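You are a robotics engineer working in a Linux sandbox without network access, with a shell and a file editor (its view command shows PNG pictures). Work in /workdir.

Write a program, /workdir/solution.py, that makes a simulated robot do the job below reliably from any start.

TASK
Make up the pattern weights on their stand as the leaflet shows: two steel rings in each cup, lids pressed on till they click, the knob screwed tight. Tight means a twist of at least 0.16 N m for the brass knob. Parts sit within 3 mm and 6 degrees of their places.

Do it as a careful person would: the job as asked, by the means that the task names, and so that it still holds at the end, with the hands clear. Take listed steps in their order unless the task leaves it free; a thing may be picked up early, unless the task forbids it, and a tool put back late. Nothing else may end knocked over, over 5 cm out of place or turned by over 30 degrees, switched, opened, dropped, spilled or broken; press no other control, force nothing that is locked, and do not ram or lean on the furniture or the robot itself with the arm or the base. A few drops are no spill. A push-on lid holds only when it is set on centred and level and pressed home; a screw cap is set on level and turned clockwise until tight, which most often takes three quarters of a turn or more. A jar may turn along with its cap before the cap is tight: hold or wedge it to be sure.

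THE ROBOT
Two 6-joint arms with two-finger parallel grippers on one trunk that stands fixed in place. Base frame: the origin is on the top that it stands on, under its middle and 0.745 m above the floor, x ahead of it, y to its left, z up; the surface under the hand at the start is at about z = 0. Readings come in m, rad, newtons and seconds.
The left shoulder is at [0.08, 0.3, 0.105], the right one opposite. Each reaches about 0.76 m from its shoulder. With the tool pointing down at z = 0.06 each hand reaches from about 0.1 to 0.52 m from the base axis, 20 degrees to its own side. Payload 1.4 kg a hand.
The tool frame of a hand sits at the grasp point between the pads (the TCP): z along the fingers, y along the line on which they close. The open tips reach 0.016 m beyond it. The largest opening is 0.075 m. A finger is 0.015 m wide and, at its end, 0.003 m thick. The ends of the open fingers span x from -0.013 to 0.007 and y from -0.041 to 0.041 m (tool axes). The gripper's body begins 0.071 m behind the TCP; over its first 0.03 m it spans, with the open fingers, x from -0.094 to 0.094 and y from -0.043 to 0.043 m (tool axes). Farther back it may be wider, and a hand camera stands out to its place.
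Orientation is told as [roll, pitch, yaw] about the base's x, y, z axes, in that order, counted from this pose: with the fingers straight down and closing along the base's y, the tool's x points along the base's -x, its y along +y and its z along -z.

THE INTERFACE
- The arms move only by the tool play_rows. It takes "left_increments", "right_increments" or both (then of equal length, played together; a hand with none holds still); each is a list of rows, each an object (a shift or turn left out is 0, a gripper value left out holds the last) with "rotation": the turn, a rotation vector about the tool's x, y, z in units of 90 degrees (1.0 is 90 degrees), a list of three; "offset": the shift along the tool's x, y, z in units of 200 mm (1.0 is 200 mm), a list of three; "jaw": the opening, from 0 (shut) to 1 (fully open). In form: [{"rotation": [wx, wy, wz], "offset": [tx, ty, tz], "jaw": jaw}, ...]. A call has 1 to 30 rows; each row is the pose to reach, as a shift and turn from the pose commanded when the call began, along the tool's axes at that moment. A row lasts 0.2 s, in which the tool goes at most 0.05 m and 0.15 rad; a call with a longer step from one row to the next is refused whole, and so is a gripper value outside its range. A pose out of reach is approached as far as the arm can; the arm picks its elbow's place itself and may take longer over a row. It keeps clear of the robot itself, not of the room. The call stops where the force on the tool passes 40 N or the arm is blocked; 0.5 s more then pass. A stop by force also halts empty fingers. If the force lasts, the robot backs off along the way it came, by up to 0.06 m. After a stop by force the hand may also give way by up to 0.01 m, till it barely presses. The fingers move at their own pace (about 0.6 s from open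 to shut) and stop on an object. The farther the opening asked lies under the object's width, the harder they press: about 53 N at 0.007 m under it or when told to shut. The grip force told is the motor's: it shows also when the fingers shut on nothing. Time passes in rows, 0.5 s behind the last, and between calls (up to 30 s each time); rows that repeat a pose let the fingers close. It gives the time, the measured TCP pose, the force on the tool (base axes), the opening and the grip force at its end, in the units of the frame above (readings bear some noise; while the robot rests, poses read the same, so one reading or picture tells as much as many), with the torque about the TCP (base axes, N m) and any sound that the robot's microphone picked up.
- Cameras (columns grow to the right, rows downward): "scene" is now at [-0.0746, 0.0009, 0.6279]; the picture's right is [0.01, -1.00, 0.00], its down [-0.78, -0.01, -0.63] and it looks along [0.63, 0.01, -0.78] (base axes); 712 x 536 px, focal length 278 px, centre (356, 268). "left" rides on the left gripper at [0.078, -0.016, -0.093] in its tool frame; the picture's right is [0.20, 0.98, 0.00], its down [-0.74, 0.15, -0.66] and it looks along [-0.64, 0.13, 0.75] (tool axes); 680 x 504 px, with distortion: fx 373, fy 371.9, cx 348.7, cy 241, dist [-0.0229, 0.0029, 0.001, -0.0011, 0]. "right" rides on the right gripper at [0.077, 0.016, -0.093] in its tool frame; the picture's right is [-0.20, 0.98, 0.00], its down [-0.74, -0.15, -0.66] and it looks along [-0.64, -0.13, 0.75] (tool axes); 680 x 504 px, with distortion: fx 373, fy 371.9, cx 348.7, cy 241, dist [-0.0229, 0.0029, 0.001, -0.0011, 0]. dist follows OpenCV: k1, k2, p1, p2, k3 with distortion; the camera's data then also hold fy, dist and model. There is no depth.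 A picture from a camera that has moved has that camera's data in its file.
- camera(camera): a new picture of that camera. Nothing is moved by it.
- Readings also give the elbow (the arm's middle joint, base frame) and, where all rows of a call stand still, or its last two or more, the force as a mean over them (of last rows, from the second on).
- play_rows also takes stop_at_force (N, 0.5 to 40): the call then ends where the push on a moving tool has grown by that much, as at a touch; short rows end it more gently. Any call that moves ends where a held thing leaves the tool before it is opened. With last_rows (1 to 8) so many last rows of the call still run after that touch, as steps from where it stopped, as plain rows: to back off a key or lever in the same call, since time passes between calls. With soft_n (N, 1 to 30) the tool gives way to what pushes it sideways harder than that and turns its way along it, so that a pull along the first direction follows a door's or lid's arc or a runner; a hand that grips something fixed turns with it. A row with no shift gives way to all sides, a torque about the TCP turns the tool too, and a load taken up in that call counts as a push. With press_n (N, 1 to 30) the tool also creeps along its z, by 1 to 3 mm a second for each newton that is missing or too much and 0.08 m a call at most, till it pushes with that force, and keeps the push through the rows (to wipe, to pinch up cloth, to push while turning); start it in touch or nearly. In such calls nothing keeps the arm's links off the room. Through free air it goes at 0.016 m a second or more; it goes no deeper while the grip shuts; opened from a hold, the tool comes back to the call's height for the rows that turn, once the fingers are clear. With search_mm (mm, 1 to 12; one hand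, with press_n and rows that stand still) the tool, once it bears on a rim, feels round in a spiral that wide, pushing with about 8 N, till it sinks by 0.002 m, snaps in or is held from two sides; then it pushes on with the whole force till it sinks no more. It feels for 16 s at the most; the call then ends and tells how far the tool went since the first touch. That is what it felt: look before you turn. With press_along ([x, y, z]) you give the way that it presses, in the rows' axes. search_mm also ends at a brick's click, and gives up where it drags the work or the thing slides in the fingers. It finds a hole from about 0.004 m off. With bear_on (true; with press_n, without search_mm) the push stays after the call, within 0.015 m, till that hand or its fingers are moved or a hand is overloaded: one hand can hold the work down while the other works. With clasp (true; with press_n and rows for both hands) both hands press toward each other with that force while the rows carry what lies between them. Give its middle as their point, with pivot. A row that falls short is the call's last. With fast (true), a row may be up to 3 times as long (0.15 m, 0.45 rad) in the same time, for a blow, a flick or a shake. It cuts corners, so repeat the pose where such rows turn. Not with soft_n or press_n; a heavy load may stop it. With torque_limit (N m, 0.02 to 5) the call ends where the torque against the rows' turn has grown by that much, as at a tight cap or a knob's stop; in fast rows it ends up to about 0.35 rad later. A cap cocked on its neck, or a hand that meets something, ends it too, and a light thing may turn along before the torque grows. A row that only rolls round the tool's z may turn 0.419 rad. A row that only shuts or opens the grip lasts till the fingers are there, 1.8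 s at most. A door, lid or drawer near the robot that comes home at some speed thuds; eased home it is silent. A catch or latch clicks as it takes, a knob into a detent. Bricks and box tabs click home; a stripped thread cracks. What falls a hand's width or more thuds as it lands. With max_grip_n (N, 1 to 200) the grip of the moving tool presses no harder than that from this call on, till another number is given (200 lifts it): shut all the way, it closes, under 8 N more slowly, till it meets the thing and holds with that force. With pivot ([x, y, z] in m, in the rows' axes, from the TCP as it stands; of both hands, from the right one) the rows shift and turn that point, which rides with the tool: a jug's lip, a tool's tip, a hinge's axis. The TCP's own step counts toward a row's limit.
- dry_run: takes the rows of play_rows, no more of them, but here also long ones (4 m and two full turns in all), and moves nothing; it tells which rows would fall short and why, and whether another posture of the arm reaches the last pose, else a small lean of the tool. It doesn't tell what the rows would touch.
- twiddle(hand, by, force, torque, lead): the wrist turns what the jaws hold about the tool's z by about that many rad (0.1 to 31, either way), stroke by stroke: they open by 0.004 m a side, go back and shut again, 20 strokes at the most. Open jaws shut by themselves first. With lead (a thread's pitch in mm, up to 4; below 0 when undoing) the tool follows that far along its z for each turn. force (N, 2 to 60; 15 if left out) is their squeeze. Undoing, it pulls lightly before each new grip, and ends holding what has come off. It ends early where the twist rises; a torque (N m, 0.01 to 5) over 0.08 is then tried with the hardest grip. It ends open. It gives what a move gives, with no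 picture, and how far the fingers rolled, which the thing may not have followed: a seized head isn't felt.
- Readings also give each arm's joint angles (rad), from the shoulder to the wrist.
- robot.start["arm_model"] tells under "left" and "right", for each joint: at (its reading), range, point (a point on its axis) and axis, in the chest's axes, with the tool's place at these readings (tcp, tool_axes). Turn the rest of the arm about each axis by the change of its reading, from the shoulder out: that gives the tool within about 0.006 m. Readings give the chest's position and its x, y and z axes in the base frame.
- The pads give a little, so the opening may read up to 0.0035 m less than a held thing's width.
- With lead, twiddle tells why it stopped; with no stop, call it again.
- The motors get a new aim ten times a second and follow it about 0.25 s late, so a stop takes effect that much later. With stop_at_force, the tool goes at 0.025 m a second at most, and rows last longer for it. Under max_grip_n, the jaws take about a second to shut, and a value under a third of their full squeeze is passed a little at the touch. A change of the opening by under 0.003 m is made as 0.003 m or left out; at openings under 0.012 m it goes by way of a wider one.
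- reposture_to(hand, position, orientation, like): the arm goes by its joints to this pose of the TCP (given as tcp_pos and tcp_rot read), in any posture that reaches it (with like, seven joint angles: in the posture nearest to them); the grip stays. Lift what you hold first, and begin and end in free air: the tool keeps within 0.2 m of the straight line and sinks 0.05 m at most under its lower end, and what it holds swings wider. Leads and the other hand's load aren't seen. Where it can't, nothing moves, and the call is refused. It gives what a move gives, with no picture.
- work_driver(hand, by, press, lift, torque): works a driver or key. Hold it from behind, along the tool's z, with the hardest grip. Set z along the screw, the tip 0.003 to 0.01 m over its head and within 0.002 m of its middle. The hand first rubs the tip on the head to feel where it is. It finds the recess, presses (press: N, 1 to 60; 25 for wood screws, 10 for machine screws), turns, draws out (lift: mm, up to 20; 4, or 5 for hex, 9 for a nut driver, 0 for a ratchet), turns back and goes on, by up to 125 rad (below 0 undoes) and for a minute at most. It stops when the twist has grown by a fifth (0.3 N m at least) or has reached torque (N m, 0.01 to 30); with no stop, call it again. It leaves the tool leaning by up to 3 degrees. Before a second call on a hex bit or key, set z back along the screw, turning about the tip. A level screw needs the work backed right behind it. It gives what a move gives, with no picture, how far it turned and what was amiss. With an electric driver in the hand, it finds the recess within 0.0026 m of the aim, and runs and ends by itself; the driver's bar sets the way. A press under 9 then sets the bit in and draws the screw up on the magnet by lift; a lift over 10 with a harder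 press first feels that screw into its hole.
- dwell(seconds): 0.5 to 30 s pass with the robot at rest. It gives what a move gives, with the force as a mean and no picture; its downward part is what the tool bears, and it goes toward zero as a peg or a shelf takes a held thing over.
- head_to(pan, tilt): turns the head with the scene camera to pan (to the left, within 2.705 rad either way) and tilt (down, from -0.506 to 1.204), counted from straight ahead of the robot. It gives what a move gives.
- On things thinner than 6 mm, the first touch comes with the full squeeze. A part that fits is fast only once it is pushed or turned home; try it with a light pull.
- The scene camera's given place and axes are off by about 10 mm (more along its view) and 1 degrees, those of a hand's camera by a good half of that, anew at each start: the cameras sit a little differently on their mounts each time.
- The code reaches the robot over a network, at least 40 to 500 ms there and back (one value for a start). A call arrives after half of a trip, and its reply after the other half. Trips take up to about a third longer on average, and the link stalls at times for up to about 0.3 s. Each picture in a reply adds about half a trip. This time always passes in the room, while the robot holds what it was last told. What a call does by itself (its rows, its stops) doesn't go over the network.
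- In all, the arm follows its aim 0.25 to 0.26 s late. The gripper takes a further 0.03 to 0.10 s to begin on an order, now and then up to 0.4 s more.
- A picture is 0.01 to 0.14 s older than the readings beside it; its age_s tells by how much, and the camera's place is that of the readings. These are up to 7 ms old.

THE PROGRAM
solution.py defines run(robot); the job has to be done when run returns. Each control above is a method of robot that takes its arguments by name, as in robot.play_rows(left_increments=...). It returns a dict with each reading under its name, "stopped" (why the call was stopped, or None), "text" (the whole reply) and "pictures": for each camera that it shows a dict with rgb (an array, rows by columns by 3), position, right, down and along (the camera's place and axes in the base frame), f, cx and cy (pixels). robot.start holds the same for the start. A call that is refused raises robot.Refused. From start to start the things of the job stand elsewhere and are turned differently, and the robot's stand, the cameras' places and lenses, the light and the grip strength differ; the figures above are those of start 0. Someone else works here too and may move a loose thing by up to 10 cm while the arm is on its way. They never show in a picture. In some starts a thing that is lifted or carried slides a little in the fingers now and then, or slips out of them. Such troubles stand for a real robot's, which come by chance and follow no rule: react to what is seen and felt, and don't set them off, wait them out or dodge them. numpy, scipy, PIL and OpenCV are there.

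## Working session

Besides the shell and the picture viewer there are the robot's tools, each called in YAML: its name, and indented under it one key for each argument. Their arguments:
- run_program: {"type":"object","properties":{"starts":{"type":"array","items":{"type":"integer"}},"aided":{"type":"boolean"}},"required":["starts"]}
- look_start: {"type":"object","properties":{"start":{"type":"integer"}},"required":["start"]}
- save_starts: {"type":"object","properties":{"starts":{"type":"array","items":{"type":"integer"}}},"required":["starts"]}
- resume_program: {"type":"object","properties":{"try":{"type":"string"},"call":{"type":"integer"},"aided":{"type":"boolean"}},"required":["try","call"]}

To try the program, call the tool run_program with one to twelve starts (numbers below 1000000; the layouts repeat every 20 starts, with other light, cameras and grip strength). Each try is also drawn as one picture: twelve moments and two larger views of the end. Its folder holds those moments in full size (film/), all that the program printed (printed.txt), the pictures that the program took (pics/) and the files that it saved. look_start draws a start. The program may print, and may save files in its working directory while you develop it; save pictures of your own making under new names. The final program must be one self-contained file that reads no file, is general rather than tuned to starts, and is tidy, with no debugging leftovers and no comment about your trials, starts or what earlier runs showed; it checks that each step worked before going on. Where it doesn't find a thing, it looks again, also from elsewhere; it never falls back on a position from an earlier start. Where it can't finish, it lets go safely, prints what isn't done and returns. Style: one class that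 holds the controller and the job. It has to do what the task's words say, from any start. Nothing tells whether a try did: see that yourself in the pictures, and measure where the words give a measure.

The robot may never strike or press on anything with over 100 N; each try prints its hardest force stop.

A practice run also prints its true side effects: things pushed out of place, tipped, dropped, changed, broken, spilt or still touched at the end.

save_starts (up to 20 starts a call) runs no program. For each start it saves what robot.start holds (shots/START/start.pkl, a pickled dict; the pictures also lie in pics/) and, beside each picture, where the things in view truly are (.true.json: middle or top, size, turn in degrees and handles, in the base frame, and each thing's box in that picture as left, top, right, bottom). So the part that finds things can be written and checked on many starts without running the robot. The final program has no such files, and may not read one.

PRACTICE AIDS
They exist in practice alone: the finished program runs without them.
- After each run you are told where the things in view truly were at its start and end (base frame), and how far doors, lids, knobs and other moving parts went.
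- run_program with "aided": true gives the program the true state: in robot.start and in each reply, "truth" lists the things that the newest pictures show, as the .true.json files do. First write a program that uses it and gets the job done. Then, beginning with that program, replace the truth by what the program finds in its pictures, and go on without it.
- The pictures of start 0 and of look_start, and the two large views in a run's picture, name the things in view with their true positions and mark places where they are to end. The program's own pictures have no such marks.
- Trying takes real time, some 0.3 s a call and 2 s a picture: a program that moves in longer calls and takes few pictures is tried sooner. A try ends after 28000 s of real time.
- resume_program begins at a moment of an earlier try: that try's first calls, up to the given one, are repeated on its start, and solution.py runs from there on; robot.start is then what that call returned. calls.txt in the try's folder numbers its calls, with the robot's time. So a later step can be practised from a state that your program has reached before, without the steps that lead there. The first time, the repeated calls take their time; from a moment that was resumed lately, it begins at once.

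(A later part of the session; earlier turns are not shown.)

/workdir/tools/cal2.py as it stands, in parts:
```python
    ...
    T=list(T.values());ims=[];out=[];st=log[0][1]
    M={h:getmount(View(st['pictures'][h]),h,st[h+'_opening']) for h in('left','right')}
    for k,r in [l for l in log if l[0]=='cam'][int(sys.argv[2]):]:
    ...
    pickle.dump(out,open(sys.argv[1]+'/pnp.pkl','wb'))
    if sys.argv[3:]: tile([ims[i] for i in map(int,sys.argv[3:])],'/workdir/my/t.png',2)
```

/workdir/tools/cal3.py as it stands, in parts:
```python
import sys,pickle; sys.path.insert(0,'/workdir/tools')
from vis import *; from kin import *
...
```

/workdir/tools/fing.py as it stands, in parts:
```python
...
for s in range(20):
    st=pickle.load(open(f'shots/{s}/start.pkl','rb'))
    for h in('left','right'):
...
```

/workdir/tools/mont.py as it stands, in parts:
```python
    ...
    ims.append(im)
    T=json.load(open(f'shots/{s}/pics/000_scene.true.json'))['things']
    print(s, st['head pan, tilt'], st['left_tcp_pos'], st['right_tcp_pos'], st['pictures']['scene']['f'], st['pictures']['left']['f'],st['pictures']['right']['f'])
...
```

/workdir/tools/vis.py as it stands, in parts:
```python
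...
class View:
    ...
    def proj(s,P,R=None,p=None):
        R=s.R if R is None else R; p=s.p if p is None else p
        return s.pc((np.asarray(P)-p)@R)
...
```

run_program:
  starts: [6]
  aided: true

```text
start 6: the program ran to its end; ended at 28 s after 171 calls; force stops 0; side effects: none; picture: runs/008_start6/film.png
truly, at the start (base frame, m): weight stand middle [0.248, -0.024, 0.083], turned -94.0 degrees; weight cup middle [0.198, 0.165, 0.018], turned -94.0 degrees; steel ring middle [0.234, -0.193, 0.009], turned -99.0 degrees; steel ring middle [0.328, -0.209, 0.009], turned -99.0 degrees; weight cup middle [0.212, 0.349, 0.018], turned -94.0 degrees; steel ring middle [0.223, -0.264, 0.009], turned -99.0 degrees; steel ring middle [0.317, -0.28, 0.009], turned -99.0 degrees; weight cup middle [0.205, 0.257, 0.018], turned -94.0 degrees; steel ring middle [0.211, -0.335, 0.009], turned -99.0 degrees; steel ring middle [0.305, -0.351, 0.009], turned -99.0 degrees; ring pincushion middle [0.294, -0.419, 0.018], turned -99.0 degrees; weight lid middle [0.305, 0.249, 0.012], turned -94.0 degrees; weight lid middle [0.298, 0.158, 0.012], turned -94.0 degrees; weight lid middle [0.312, 0.341, 0.012], turned -94.0 degrees; ring tray middle [0.267, -0.305, 0.007], turned -99.0 degrees; cup tray middle [0.255, 0.253, 0.007], turned -94.0 degrees
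truly, at the end (base frame, m): weight stand middle [0.248, -0.024, 0.083], turned -94.0 degrees; weight cup middle [0.198, 0.165, 0.018], turned -94.0 degrees; steel ring middle [0.234, -0.193, 0.009], turned -99.0 degrees; steel ring middle [0.328, -0.209, 0.009], turned -99.0 degrees; weight cup middle [0.212, 0.349, 0.018], turned -94.0 degrees; steel ring middle [0.223, -0.264, 0.009], turned -99.0 degrees; steel ring middle [0.317, -0.28, 0.009], turned -99.0 degrees; weight cup middle [0.205, 0.257, 0.018], turned -94.0 degrees; steel ring middle [0.211, -0.335, 0.009], turned -99.0 degrees; steel ring middle [0.305, -0.351, 0.009], turned -99.0 degrees; ring pincushion middle [0.294, -0.419, 0.018], turned -99.0 degrees; weight lid middle [0.305, 0.249, 0.012], turned -94.0 degrees; weight lid middle [0.298, 0.158, 0.012], turned -94.0 degrees; weight lid middle [0.312, 0.341, 0.012], turned -94.0 degrees; cup tray middle [0.255, 0.253, 0.007], turned -94.0 degrees; ring tray middle [0.267, -0.305, 0.007], turned -99.0 degrees
```

```bash
cd /workdir; cut -c1-500 runs/008*/out.txt
```

```text
0 0.12  J J B B B B B B B B B B B J J
0 0.15  J J . . B B B B B B . . . J J
0 0.18  J J . . . . B B B . . . . J J
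0 0.20  J . . . . . . . . . . . . . J
0 0.22  J . . . . . . . . . . . . . J
0 0.24  J . . . . . . . . . . . . . J
0 0.27  J . . . . . . . . . . . . . J
-0.8 0.12  J J B B B B B B B B B B B J J
-0.8 0.15  J J . . . B B B B B B . B J J
-0.8 0.18  J J . . . . B B B B . . . J J
-0.8 0.20  J . . . . . B B B B . . . . J
-0.8 0.22  J . . . . . . B B . . . . . J
-0.8 0.24  J . . . . . . . . . . . . . J
-0.8 0.27  J . . . . . . . . . . . . . J
{'stopped': None, 'text': "left hand would fall short: row 1 (row 1: the arm would meet the robot's body; short by 0.052 m and 0.122 rad; no clear posture reaches the last pose from here; it does with the tool turned by [-0.035, 0.227, -0.122] rad about the base axes)", 'left hand would fall short': "row 1 (row 1: the arm would meet the robot's body; short by 0.052 m and 0.122 rad; no clear posture reaches the last pose from here; it does with the tool turned by [-0.035, 0.227, -0.122] rad about
{'stopped': None, 'text': 'every row is in reach', 'every row is in reach': '', 'truth': [{'name': 'weight stand', 'centre': [0.248, -0.024, 0.083], 'size': [0.19, 0.13, 0.165], 'yaw': -94.0, 'tilt': 0, 'foot_top_z': [0.0, 0.165]}, {'name': 'weight cup', 'centre': [0.198, 0.165, 0.018], 'size': [0.056, 0.065, 0.027], 'yaw': -94.0, 'tilt': 0, 'foot_top_z': [0.005, 0.032]}, {'name': 'steel ring', 'centre': [0.234, -0.193, 0.009], 'size': [0.045, 0.045, 0.008], 'yaw': -99.0, 'tilt': 0, 'foot_top_z'
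{'stopped': None, 'text': 'every row is in reach', 'every row is in reach': '', 'truth': [{'name': 'weight stand', 'centre': [0.248, -0.024, 0.083], 'size': [0.19, 0.13, 0.165], 'yaw': -94.0, 'tilt': 0, 'foot_top_z': [0.0, 0.165]}, {'name': 'weight cup', 'centre': [0.198, 0.165, 0.018], 'size': [0.056, 0.065, 0.027], 'yaw': -94.0, 'tilt': 0, 'foot_top_z': [0.005, 0.032]}, {'name': 'steel ring', 'centre': [0.234, -0.193, 0.009], 'size': [0.045, 0.045, 0.008], 'yaw': -99.0, 'tilt': 0, 'foot_top_z'
```

save_starts:
  starts: [20,21,22,23,24,25,26,27,28,29,30,31,32,33,34,35,36,37,38,39]

```text
shots/20: start.pkl, pics/000_scene.true.json, pics/000_right.true.json, pics/000_left.true.json
shots/21: start.pkl, pics/000_scene.true.json, pics/000_right.true.json, pics/000_left.true.json
shots/22: start.pkl, pics/000_scene.true.json, pics/000_right.true.json, pics/000_left.true.json
shots/23: start.pkl, pics/000_scene.true.json, pics/000_right.true.json, pics/000_left.true.json
shots/24: start.pkl, pics/000_scene.true.json, pics/000_right.true.json, pics/000_left.true.json
shots/25: start.pkl, pics/000_scene.true.json, pics/000_right.true.json, pics/000_left.true.json
shots/26: start.pkl, pics/000_scene.true.json, pics/000_right.true.json, pics/000_left.true.json
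shots/27: start.pkl, pics/000_scene.true.json, pics/000_right.true.json, pics/000_left.true.json
shots/28: start.pkl, pics/000_scene.true.json, pics/000_right.true.json, pics/000_left.true.json
shots/29: start.pkl, pics/000_scene.true.json, pics/000_right.true.json, pics/000_left.true.json
shots/30: start.pkl, pics/000_scene.true.json, pics/000_right.true.json, pics/000_left.true.json
shots/31: start.pkl, pics/000_scene.true.json, pics/000_right.true.json, pics/000_left.true.json
shots/32: start.pkl, pics/000_scene.true.json, pics/000_right.true.json, pics/000_left.true.json
shots/33: start.pkl, pics/000_scene.true.json, pics/000_right.true.json, pics/000_left.true.json
shots/34: start.pkl, pics/000_scene.true.json, pics/000_right.true.json, pics/000_left.true.json
shots/35: start.pkl, pics/000_scene.true.json, pics/000_right.true.json, pics/000_left.true.json
shots/36: start.pkl, pics/000_scene.true.json, pics/000_right.true.json, pics/000_left.true.json
shots/37: start.pkl, pics/000_scene.true.json, pics/000_right.true.json, pics/000_left.true.json
shots/38: start.pkl, pics/000_scene.true.json, pics/000_right.true.json, pics/000_left.true.json
shots/39: start.pkl, pics/000_scene.true.json, pics/000_right.true.json, pics/000_left.true.json
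```

```bash
cd /workdir; cat > tools/col.py <<'E'
import sys,pickle,json; sys.path.insert(0,'/workdir/tools')
from vis import *
np.set_printoptions(suppress=True,linewidth=200,precision=2)
rows=[];ims=[]
for s in range(40):
    st=pickle.load(open(f'shots/{s}/start.pkl','rb'))
    for c in('scene','left','right'):
        rgb=cv2.GaussianBlur(st['pictures'][c]['rgb'].astype(np.float32),(0,0),1)+8
        L=np.log(rgb);m=L[...,0]+L[...,2]-2*L[...,1];w=L[...,0]-L[...,2];y=L[...,1]
        if c=='scene':
            v=View(st['pictures'][c]);g=np.array([[x,yy,0] for x in np.arange(.08,.2,.01) for yy in np.arange(-.1,.1,.01)]);uv=v.proj(g).round().astype(int)
            ref=np.array([np.median(a[uv[:,1],uv[:,0]]) for a in(m,w,y)])
            rows.append(ref)
        if s in(0,8,19,16):
            o=np.dstack([np.clip((w+.2)*200,0,255),np.clip(y*0+100,0,255),np.clip((m+.5)*400,0,255)])
            ims.append(cv2.resize(np.clip((m+.6)*350,0,255).astype(np.uint8),(450,336)))
    if s<40:
        T=json.load(open(f'shots/{s}/pics/000_scene.true.json'))['things']
rows=np.array(rows);print(rows.mean(0),rows.std(0),rows.min(0),rows.max(0))
cv2.imwrite('my/t.png',np.vstack([np.hstack(ims[i:i+3]) for i in range(0,12,3)]))
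# class colours in the scene picture relative to the table
acc={}
for s in range(40):
    st=pickle.load(open(f'shots/{s}/start.pkl','rb'));T=json.load(open(f'shots/{s}/pics/000_scene.true.json'))['things']
    L=np.log(cv2.GaussianBlur(st['pictures']['scene']['rgb'].astype(np.float32),(0,0),1)+8);F=np.dstack([L[...,0]+L[...,2]-2*L[...,1],L[...,0]-L[...,2],L[...,1]])
    cnt={}
    for t in T:
        x0,y0,x1,y1=t['box'];n=t['name']
        if n in('weight cup','weight lid'):
            ys=sorted(u['centre'][1] for u in T if u['name']==n)
            if len(ys)<3: continue
            n+=str(ys.index(t['centre'][1]))
        w,h=x1-x0,y1-y0
        if w<.8*h: continue
        f=F[y0+h//5:y1-h//5+1,x0+w//5:x1-w//5+1].reshape(-1,3)
        acc.setdefault(n,[]).append(np.median(f,0)-rows[s])
for n,a in sorted(acc.items()): print('%-16s'%n,len(a),np.median(a,0),np.min(a,0),np.max(a,0))
E
python3 tools/col.py
```

```text
[-0.22  0.06  5.08] [0.03 0.06 0.11] [-0.29 -0.13  4.9 ] [-0.17  0.16  5.41]Traceback (most recent call last):
  File "/workdir/tools/col.py", line 28, in <module>
    x0,y0,x1,y1=t['box'];n=t['name']
                ~^^^^^^^
KeyError: 'box'
```

View /workdir/my/t.png

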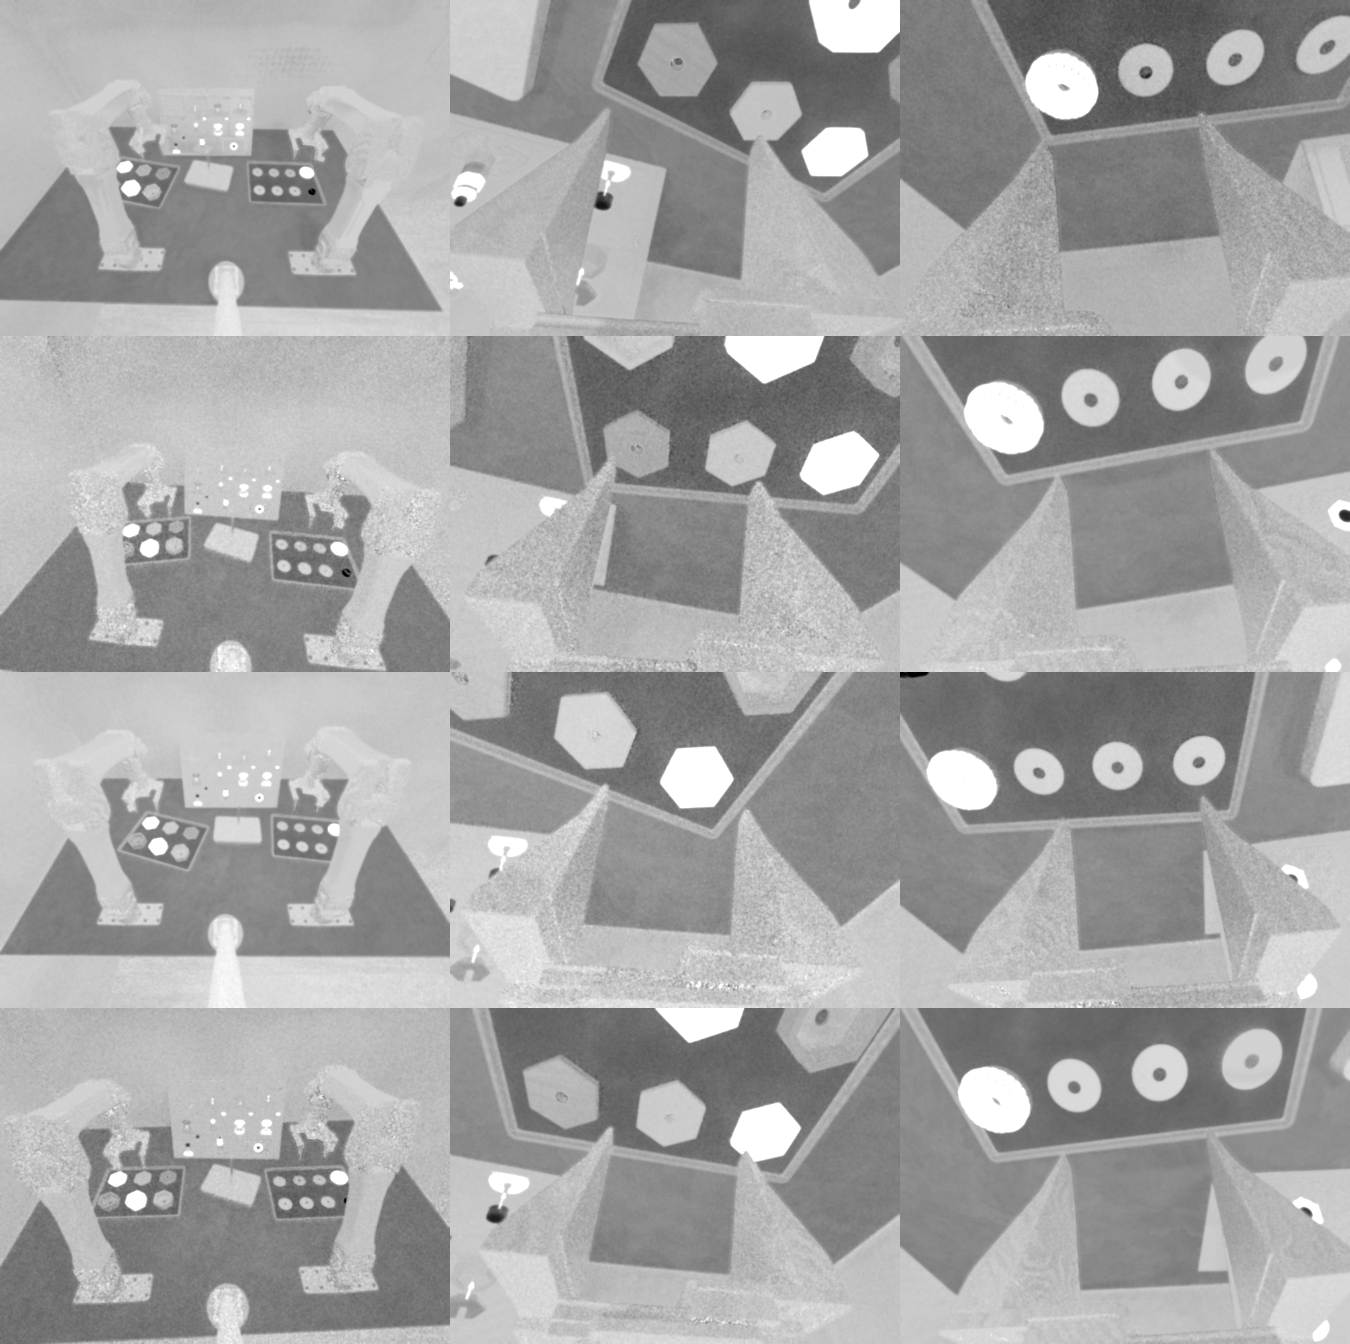

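```bash
cd /workdir; sed -i "s/        x0,y0,x1,y1=t\['box'\];n=t\['name'\]/        if 'box' not in t: continue\n        x0,y0,x1,y1=t['box'];n=t['name']/" tools/col.py; python3 tools/col.py; python3 - <<'E'
import cv2,numpy as np
def crop(f,x,y,w,h,s,g=1):
    im=cv2.imread(f)[::-1,::-1][y:y+h,x:x+w]
    im=((im/255.)**g*255).astype(np.uint8)
    return cv2.resize(im,None,fx=s,fy=s,interpolation=cv2.INTER_CUBIC)
a=crop('runs/004_start17/pics/030_left.png',15,290,220,160,3,0.6)
b=crop('runs/005_start17/pics/022_right.png',225,185,132,96,5)
cv2.imwrite('my/t.png',np.hstack([a,b]))
E
```

```text
[-0.22  0.06  5.08] [0.03 0.06 0.11] [-0.29 -0.13  4.9 ] [-0.17  0.16  5.41]
brass knob       28 [-0.31  0.77 -0.51] [-0.38  0.58 -0.6 ] [-0.19  0.88 -0.38]
cup tray         33 [ 0.09 -0.06 -0.42] [ 0.02 -0.08 -0.58] [ 0.19 -0.02 -0.06]
ring pincushion  38 [ 0.89  0.68 -0.92] [ 0.85  0.63 -1.22] [ 0.98  0.74 -0.78]
ring tray        26 [-0.06 -0.06 -0.32] [-0.08 -0.08 -0.46] [-0.03 -0.04 -0.27]
steel ring       240 [ 0.2  -0.02 -0.11] [ 0.14 -0.09 -0.49] [0.24 0.03 0.35]
weight cup0      29 [ 0.18  0.03 -0.2 ] [ 0.17  0.02 -0.29] [ 0.2   0.04 -0.12]
weight cup1      29 [ 0.75 -0.1  -0.73] [ 0.72 -0.13 -0.89] [ 0.8  -0.08 -0.65]
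weight cup2      19 [ 0.12  0.46 -0.68] [ 0.09  0.44 -0.77] [ 0.14  0.46 -0.61]
weight lid0      40 [ 0.11  0.47 -0.11] [ 0.08  0.43 -0.26] [ 0.13  0.49 -0.01]
weight lid1      40 [0.19 0.03 0.17] [ 0.13 -0.03  0.09] [0.21 0.06 0.31]
weight lid2      27 [ 0.78 -0.08 -0.36] [ 0.73 -0.1  -0.44] [ 0.81 -0.06 -0.23]
weight stand     40 [ 0.22 -0.06 -0.15] [ 0.2  -0.07 -0.23] [ 0.23 -0.05 -0.1 ]
```

View /workdir/my/t.png

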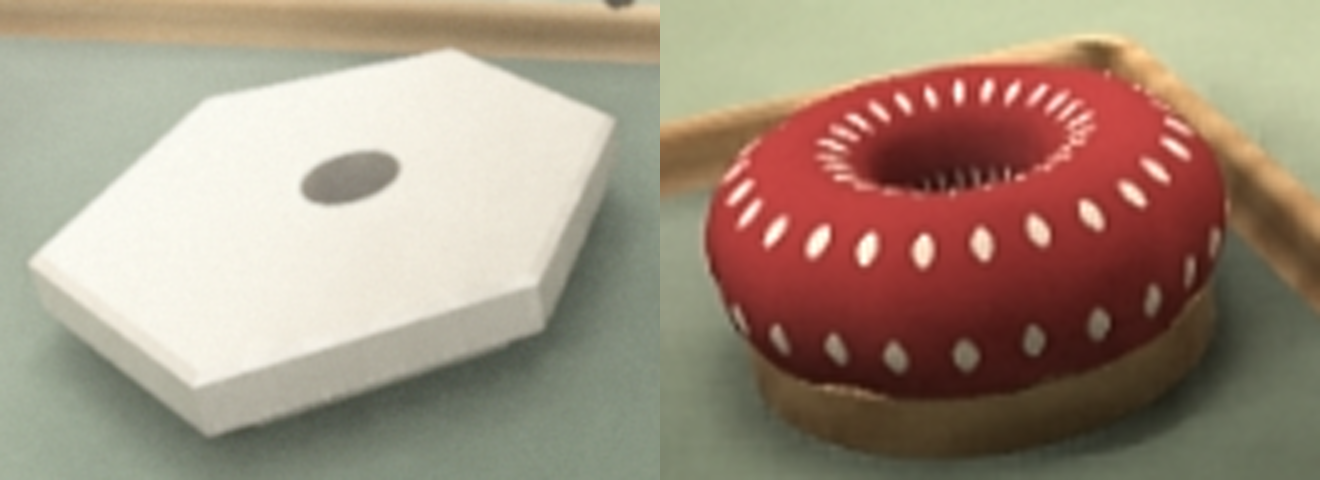

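```bash
cd /workdir && ls tools runs my && cat tools/kin.py tools/base.py
```

```text
my:
finger.pkl
mont0.png
mont1.png
t.png
t2.png

runs:
002_start1
003_start17
004_start17
005_start17
006_start1
006_start3
007_start17
008_start6

tools:
__pycache__
base.py
cal1.py
cal2.py
cal3.py
col.py
fing.py
kin.py
mont.py
tile.py
vis.py
import numpy as np, pickle
from scipy.spatial.transform import Rotation as Rot
R0=np.diag([-1.,1.,-1.])
def rpy(r): return Rot.from_euler('xyz',r).as_matrix()@R0
class Kin:
    def __init__(s,start,h):
        m=start['arm_model'][h]; s.m=m
        s.at=np.array(m['at']); s.rng=np.array(m['range']); s.pt=np.array(m['point'])+start['chest position']; s.ax=np.array(m['axis'])
        s.tcp=np.array(m['tcp'])+start['chest position']; s.R=np.array(m['tool_axes']).T
        u,_,v=np.linalg.svd(s.R); s.R=u@v
        s.idx=[0,1,3,4,5,6]
    def fk(s,q,full=False):
        R=np.eye(3);t=np.zeros(3);P=[];A=[]
        for i in s.idx:
            a=s.ax[i]/np.linalg.norm(s.ax[i]); P.append(R@s.pt[i]+t);A.append(R@a)
            r=Rot.from_rotvec(a*(q[i]-s.at[i])).as_matrix()
            t=R@(s.pt[i]-r@s.pt[i])+t; R=R@r
        p=R@s.tcp+t
        if full: return p,R@s.R,np.array(P),np.array(A)
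        return p,R@s.R
    def jac(s,q):
        p,R,P,A=s.fk(q,True)
        return np.vstack([np.cross(A,p-P).T,A.T])
    def ik(s,p,R,q0=None,n=60):
        q=np.array(s.at if q0 is None else q0,float)
        for _ in range(n):
            pp,RR,P,A=s.fk(q,True)
            e=np.r_[p-pp,Rot.from_matrix(R@RR.T).as_rotvec()*0.2]
            if np.linalg.norm(e)<1e-5: break
            J=np.vstack([np.cross(A,pp-P).T,A.T*0.2])
            d=np.linalg.solve(J.T@J+1e-4*np.eye(6),J.T@e)
            d*=min(1,0.4/np.abs(d).max())
            q[s.idx]+=d
        m=np.minimum(q-s.rng[:,0],s.rng[:,1]-q)[s.idx]
        return q,np.linalg.norm(e),m
if __name__=='__main__':
    st=pickle.load(open('/workdir/shots/0/start.pkl','rb'))
    k=Kin(st,'right')
    log=pickle.load(open('/workdir/runs/003_start17/log.pkl','rb'))
    for n,r in log:
        if n=='go':
            p,R=k.fk(r['right_joint angles']); print(p-r['right_tcp_pos'],Rot.from_matrix(R@rpy(r['right_tcp_rot']).T).as_rotvec())
    for t in log[-1][1]['truth']: print(t)
    for pitch in(0,-0.3,-0.5,-0.8,-1.0,-1.2,-1.4):
        print('pitch',pitch)
        for r in np.arange(0.2,0.62,0.05):
            zs=[z for z in np.arange(0.0,0.4,0.01) if (lambda o:o[1]<1e-3 and o[2].min()>0.0)(k.ik(np.array([0.06+r,-0.3,z]),rpy([0,pitch,0])))]
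            print('  r=%.2f'%r,(round(min(zs),2),round(max(zs),2)) if zs else None,end='')
        print()
import numpy as np, pickle, os
from scipy.spatial.transform import Rotation as Rot
from kin import Kin
R0=np.diag([-1.,1.,-1.])
def rpy(r): return Rot.from_euler('xyz',r).as_matrix()@R0
def torpy(R): return Rot.from_matrix(R@R0.T).as_euler('xyz')
SH={'left':np.array([0.06,0.3]),'right':np.array([0.06,-0.3])}
def head(h,p): return np.arctan2(p[1]-SH[h][1],p[0]-SH[h][0])
def ori(h,p,pitch,dy=0,roll=0): return rpy([roll,-pitch,head(h,p)+dy])
class B:
    def __init__(s,robot):
        s.r=robot; s.last=robot.start; s.log=[('start',robot.start)]
        s.cmd={h:s.pose(h) for h in('left','right')}
        s.kin={h:Kin(robot.start,h) for h in('left','right')}
    def pose(s,h): return np.array(s.last[h+'_tcp_pos']),rpy(s.last[h+'_tcp_rot'])
    def rows(s,h,p,R,jaw=None,step=0.04,rstep=0.13,hold=0):
        p0,Rc=s.cmd[h]
        d=Rc.T@(np.array(p)-p0); w=Rot.from_matrix(Rc.T@R).as_rotvec()
        n=max(1,int(np.ceil(max(np.linalg.norm(d)/step,np.linalg.norm(w)/rstep))))
        rows=[]
        for i in list(range(1,n+1))+[n]*hold:
            r={'offset':list(d*i/n/0.2),'rotation':list(w*i/n/(np.pi/2))}
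            if jaw is not None: r['jaw']=jaw
            rows.append(r)
        return rows
    def go(s,h,p,R,jaw=None,step=0.04,hold=0,show=True,**kw):
        p=np.array(p,float)
        q,e,m=s.kin[h].ik(p,R,s.last[h+'_joint angles'])
        if e>1e-3 or m.min()<0.02:
            print('UNREACHABLE',h,p,np.round(q,2),e,np.round(m,2)); return None
        rows=s.rows(h,p,R,jaw,step,hold=hold)
        s.last=s.r.play_rows(**{h+'_increments':rows},**kw)
        s.cmd[h]=(p,R)
        s.note('go')
        q,Q=s.pose(h)
        extra=[l for l in s.last['text'].split('\n')[17:-3] if 'allow a turn' not in l and not l.startswith(('right_','left_'))]
        if show:
            print(h[0],np.round(p,4),np.round(torpy(R),2),'e',np.round((q-p)*1e3,1),np.round(np.degrees(Rot.from_matrix(Q@R.T).as_rotvec()),1),'F',s.last[h+'_force'],'op',s.last[h+'_opening'],s.last[h+'_gripper_force'],s.last['stopped'] or '',extra or '')
        if s.last['stopped'] or any('reach' in l for l in extra): s.cmd[h]=s.pose(h)
        return s.last
    def at(s,h,p,pitch,dy=0,roll=0,**kw): return s.go(h,p,ori(h,p,pitch,dy,roll),**kw)
    def note(s,k): s.log.append((k,s.last))
    def cam(s,c):
        s.last2=s.r.camera(camera=c); s.last2['state']=s.last; s.log.append(('cam',s.last2)); return s.last2['pictures'][c]
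    def save(s): pickle.dump(s.log,open('log.pkl','wb'))
```

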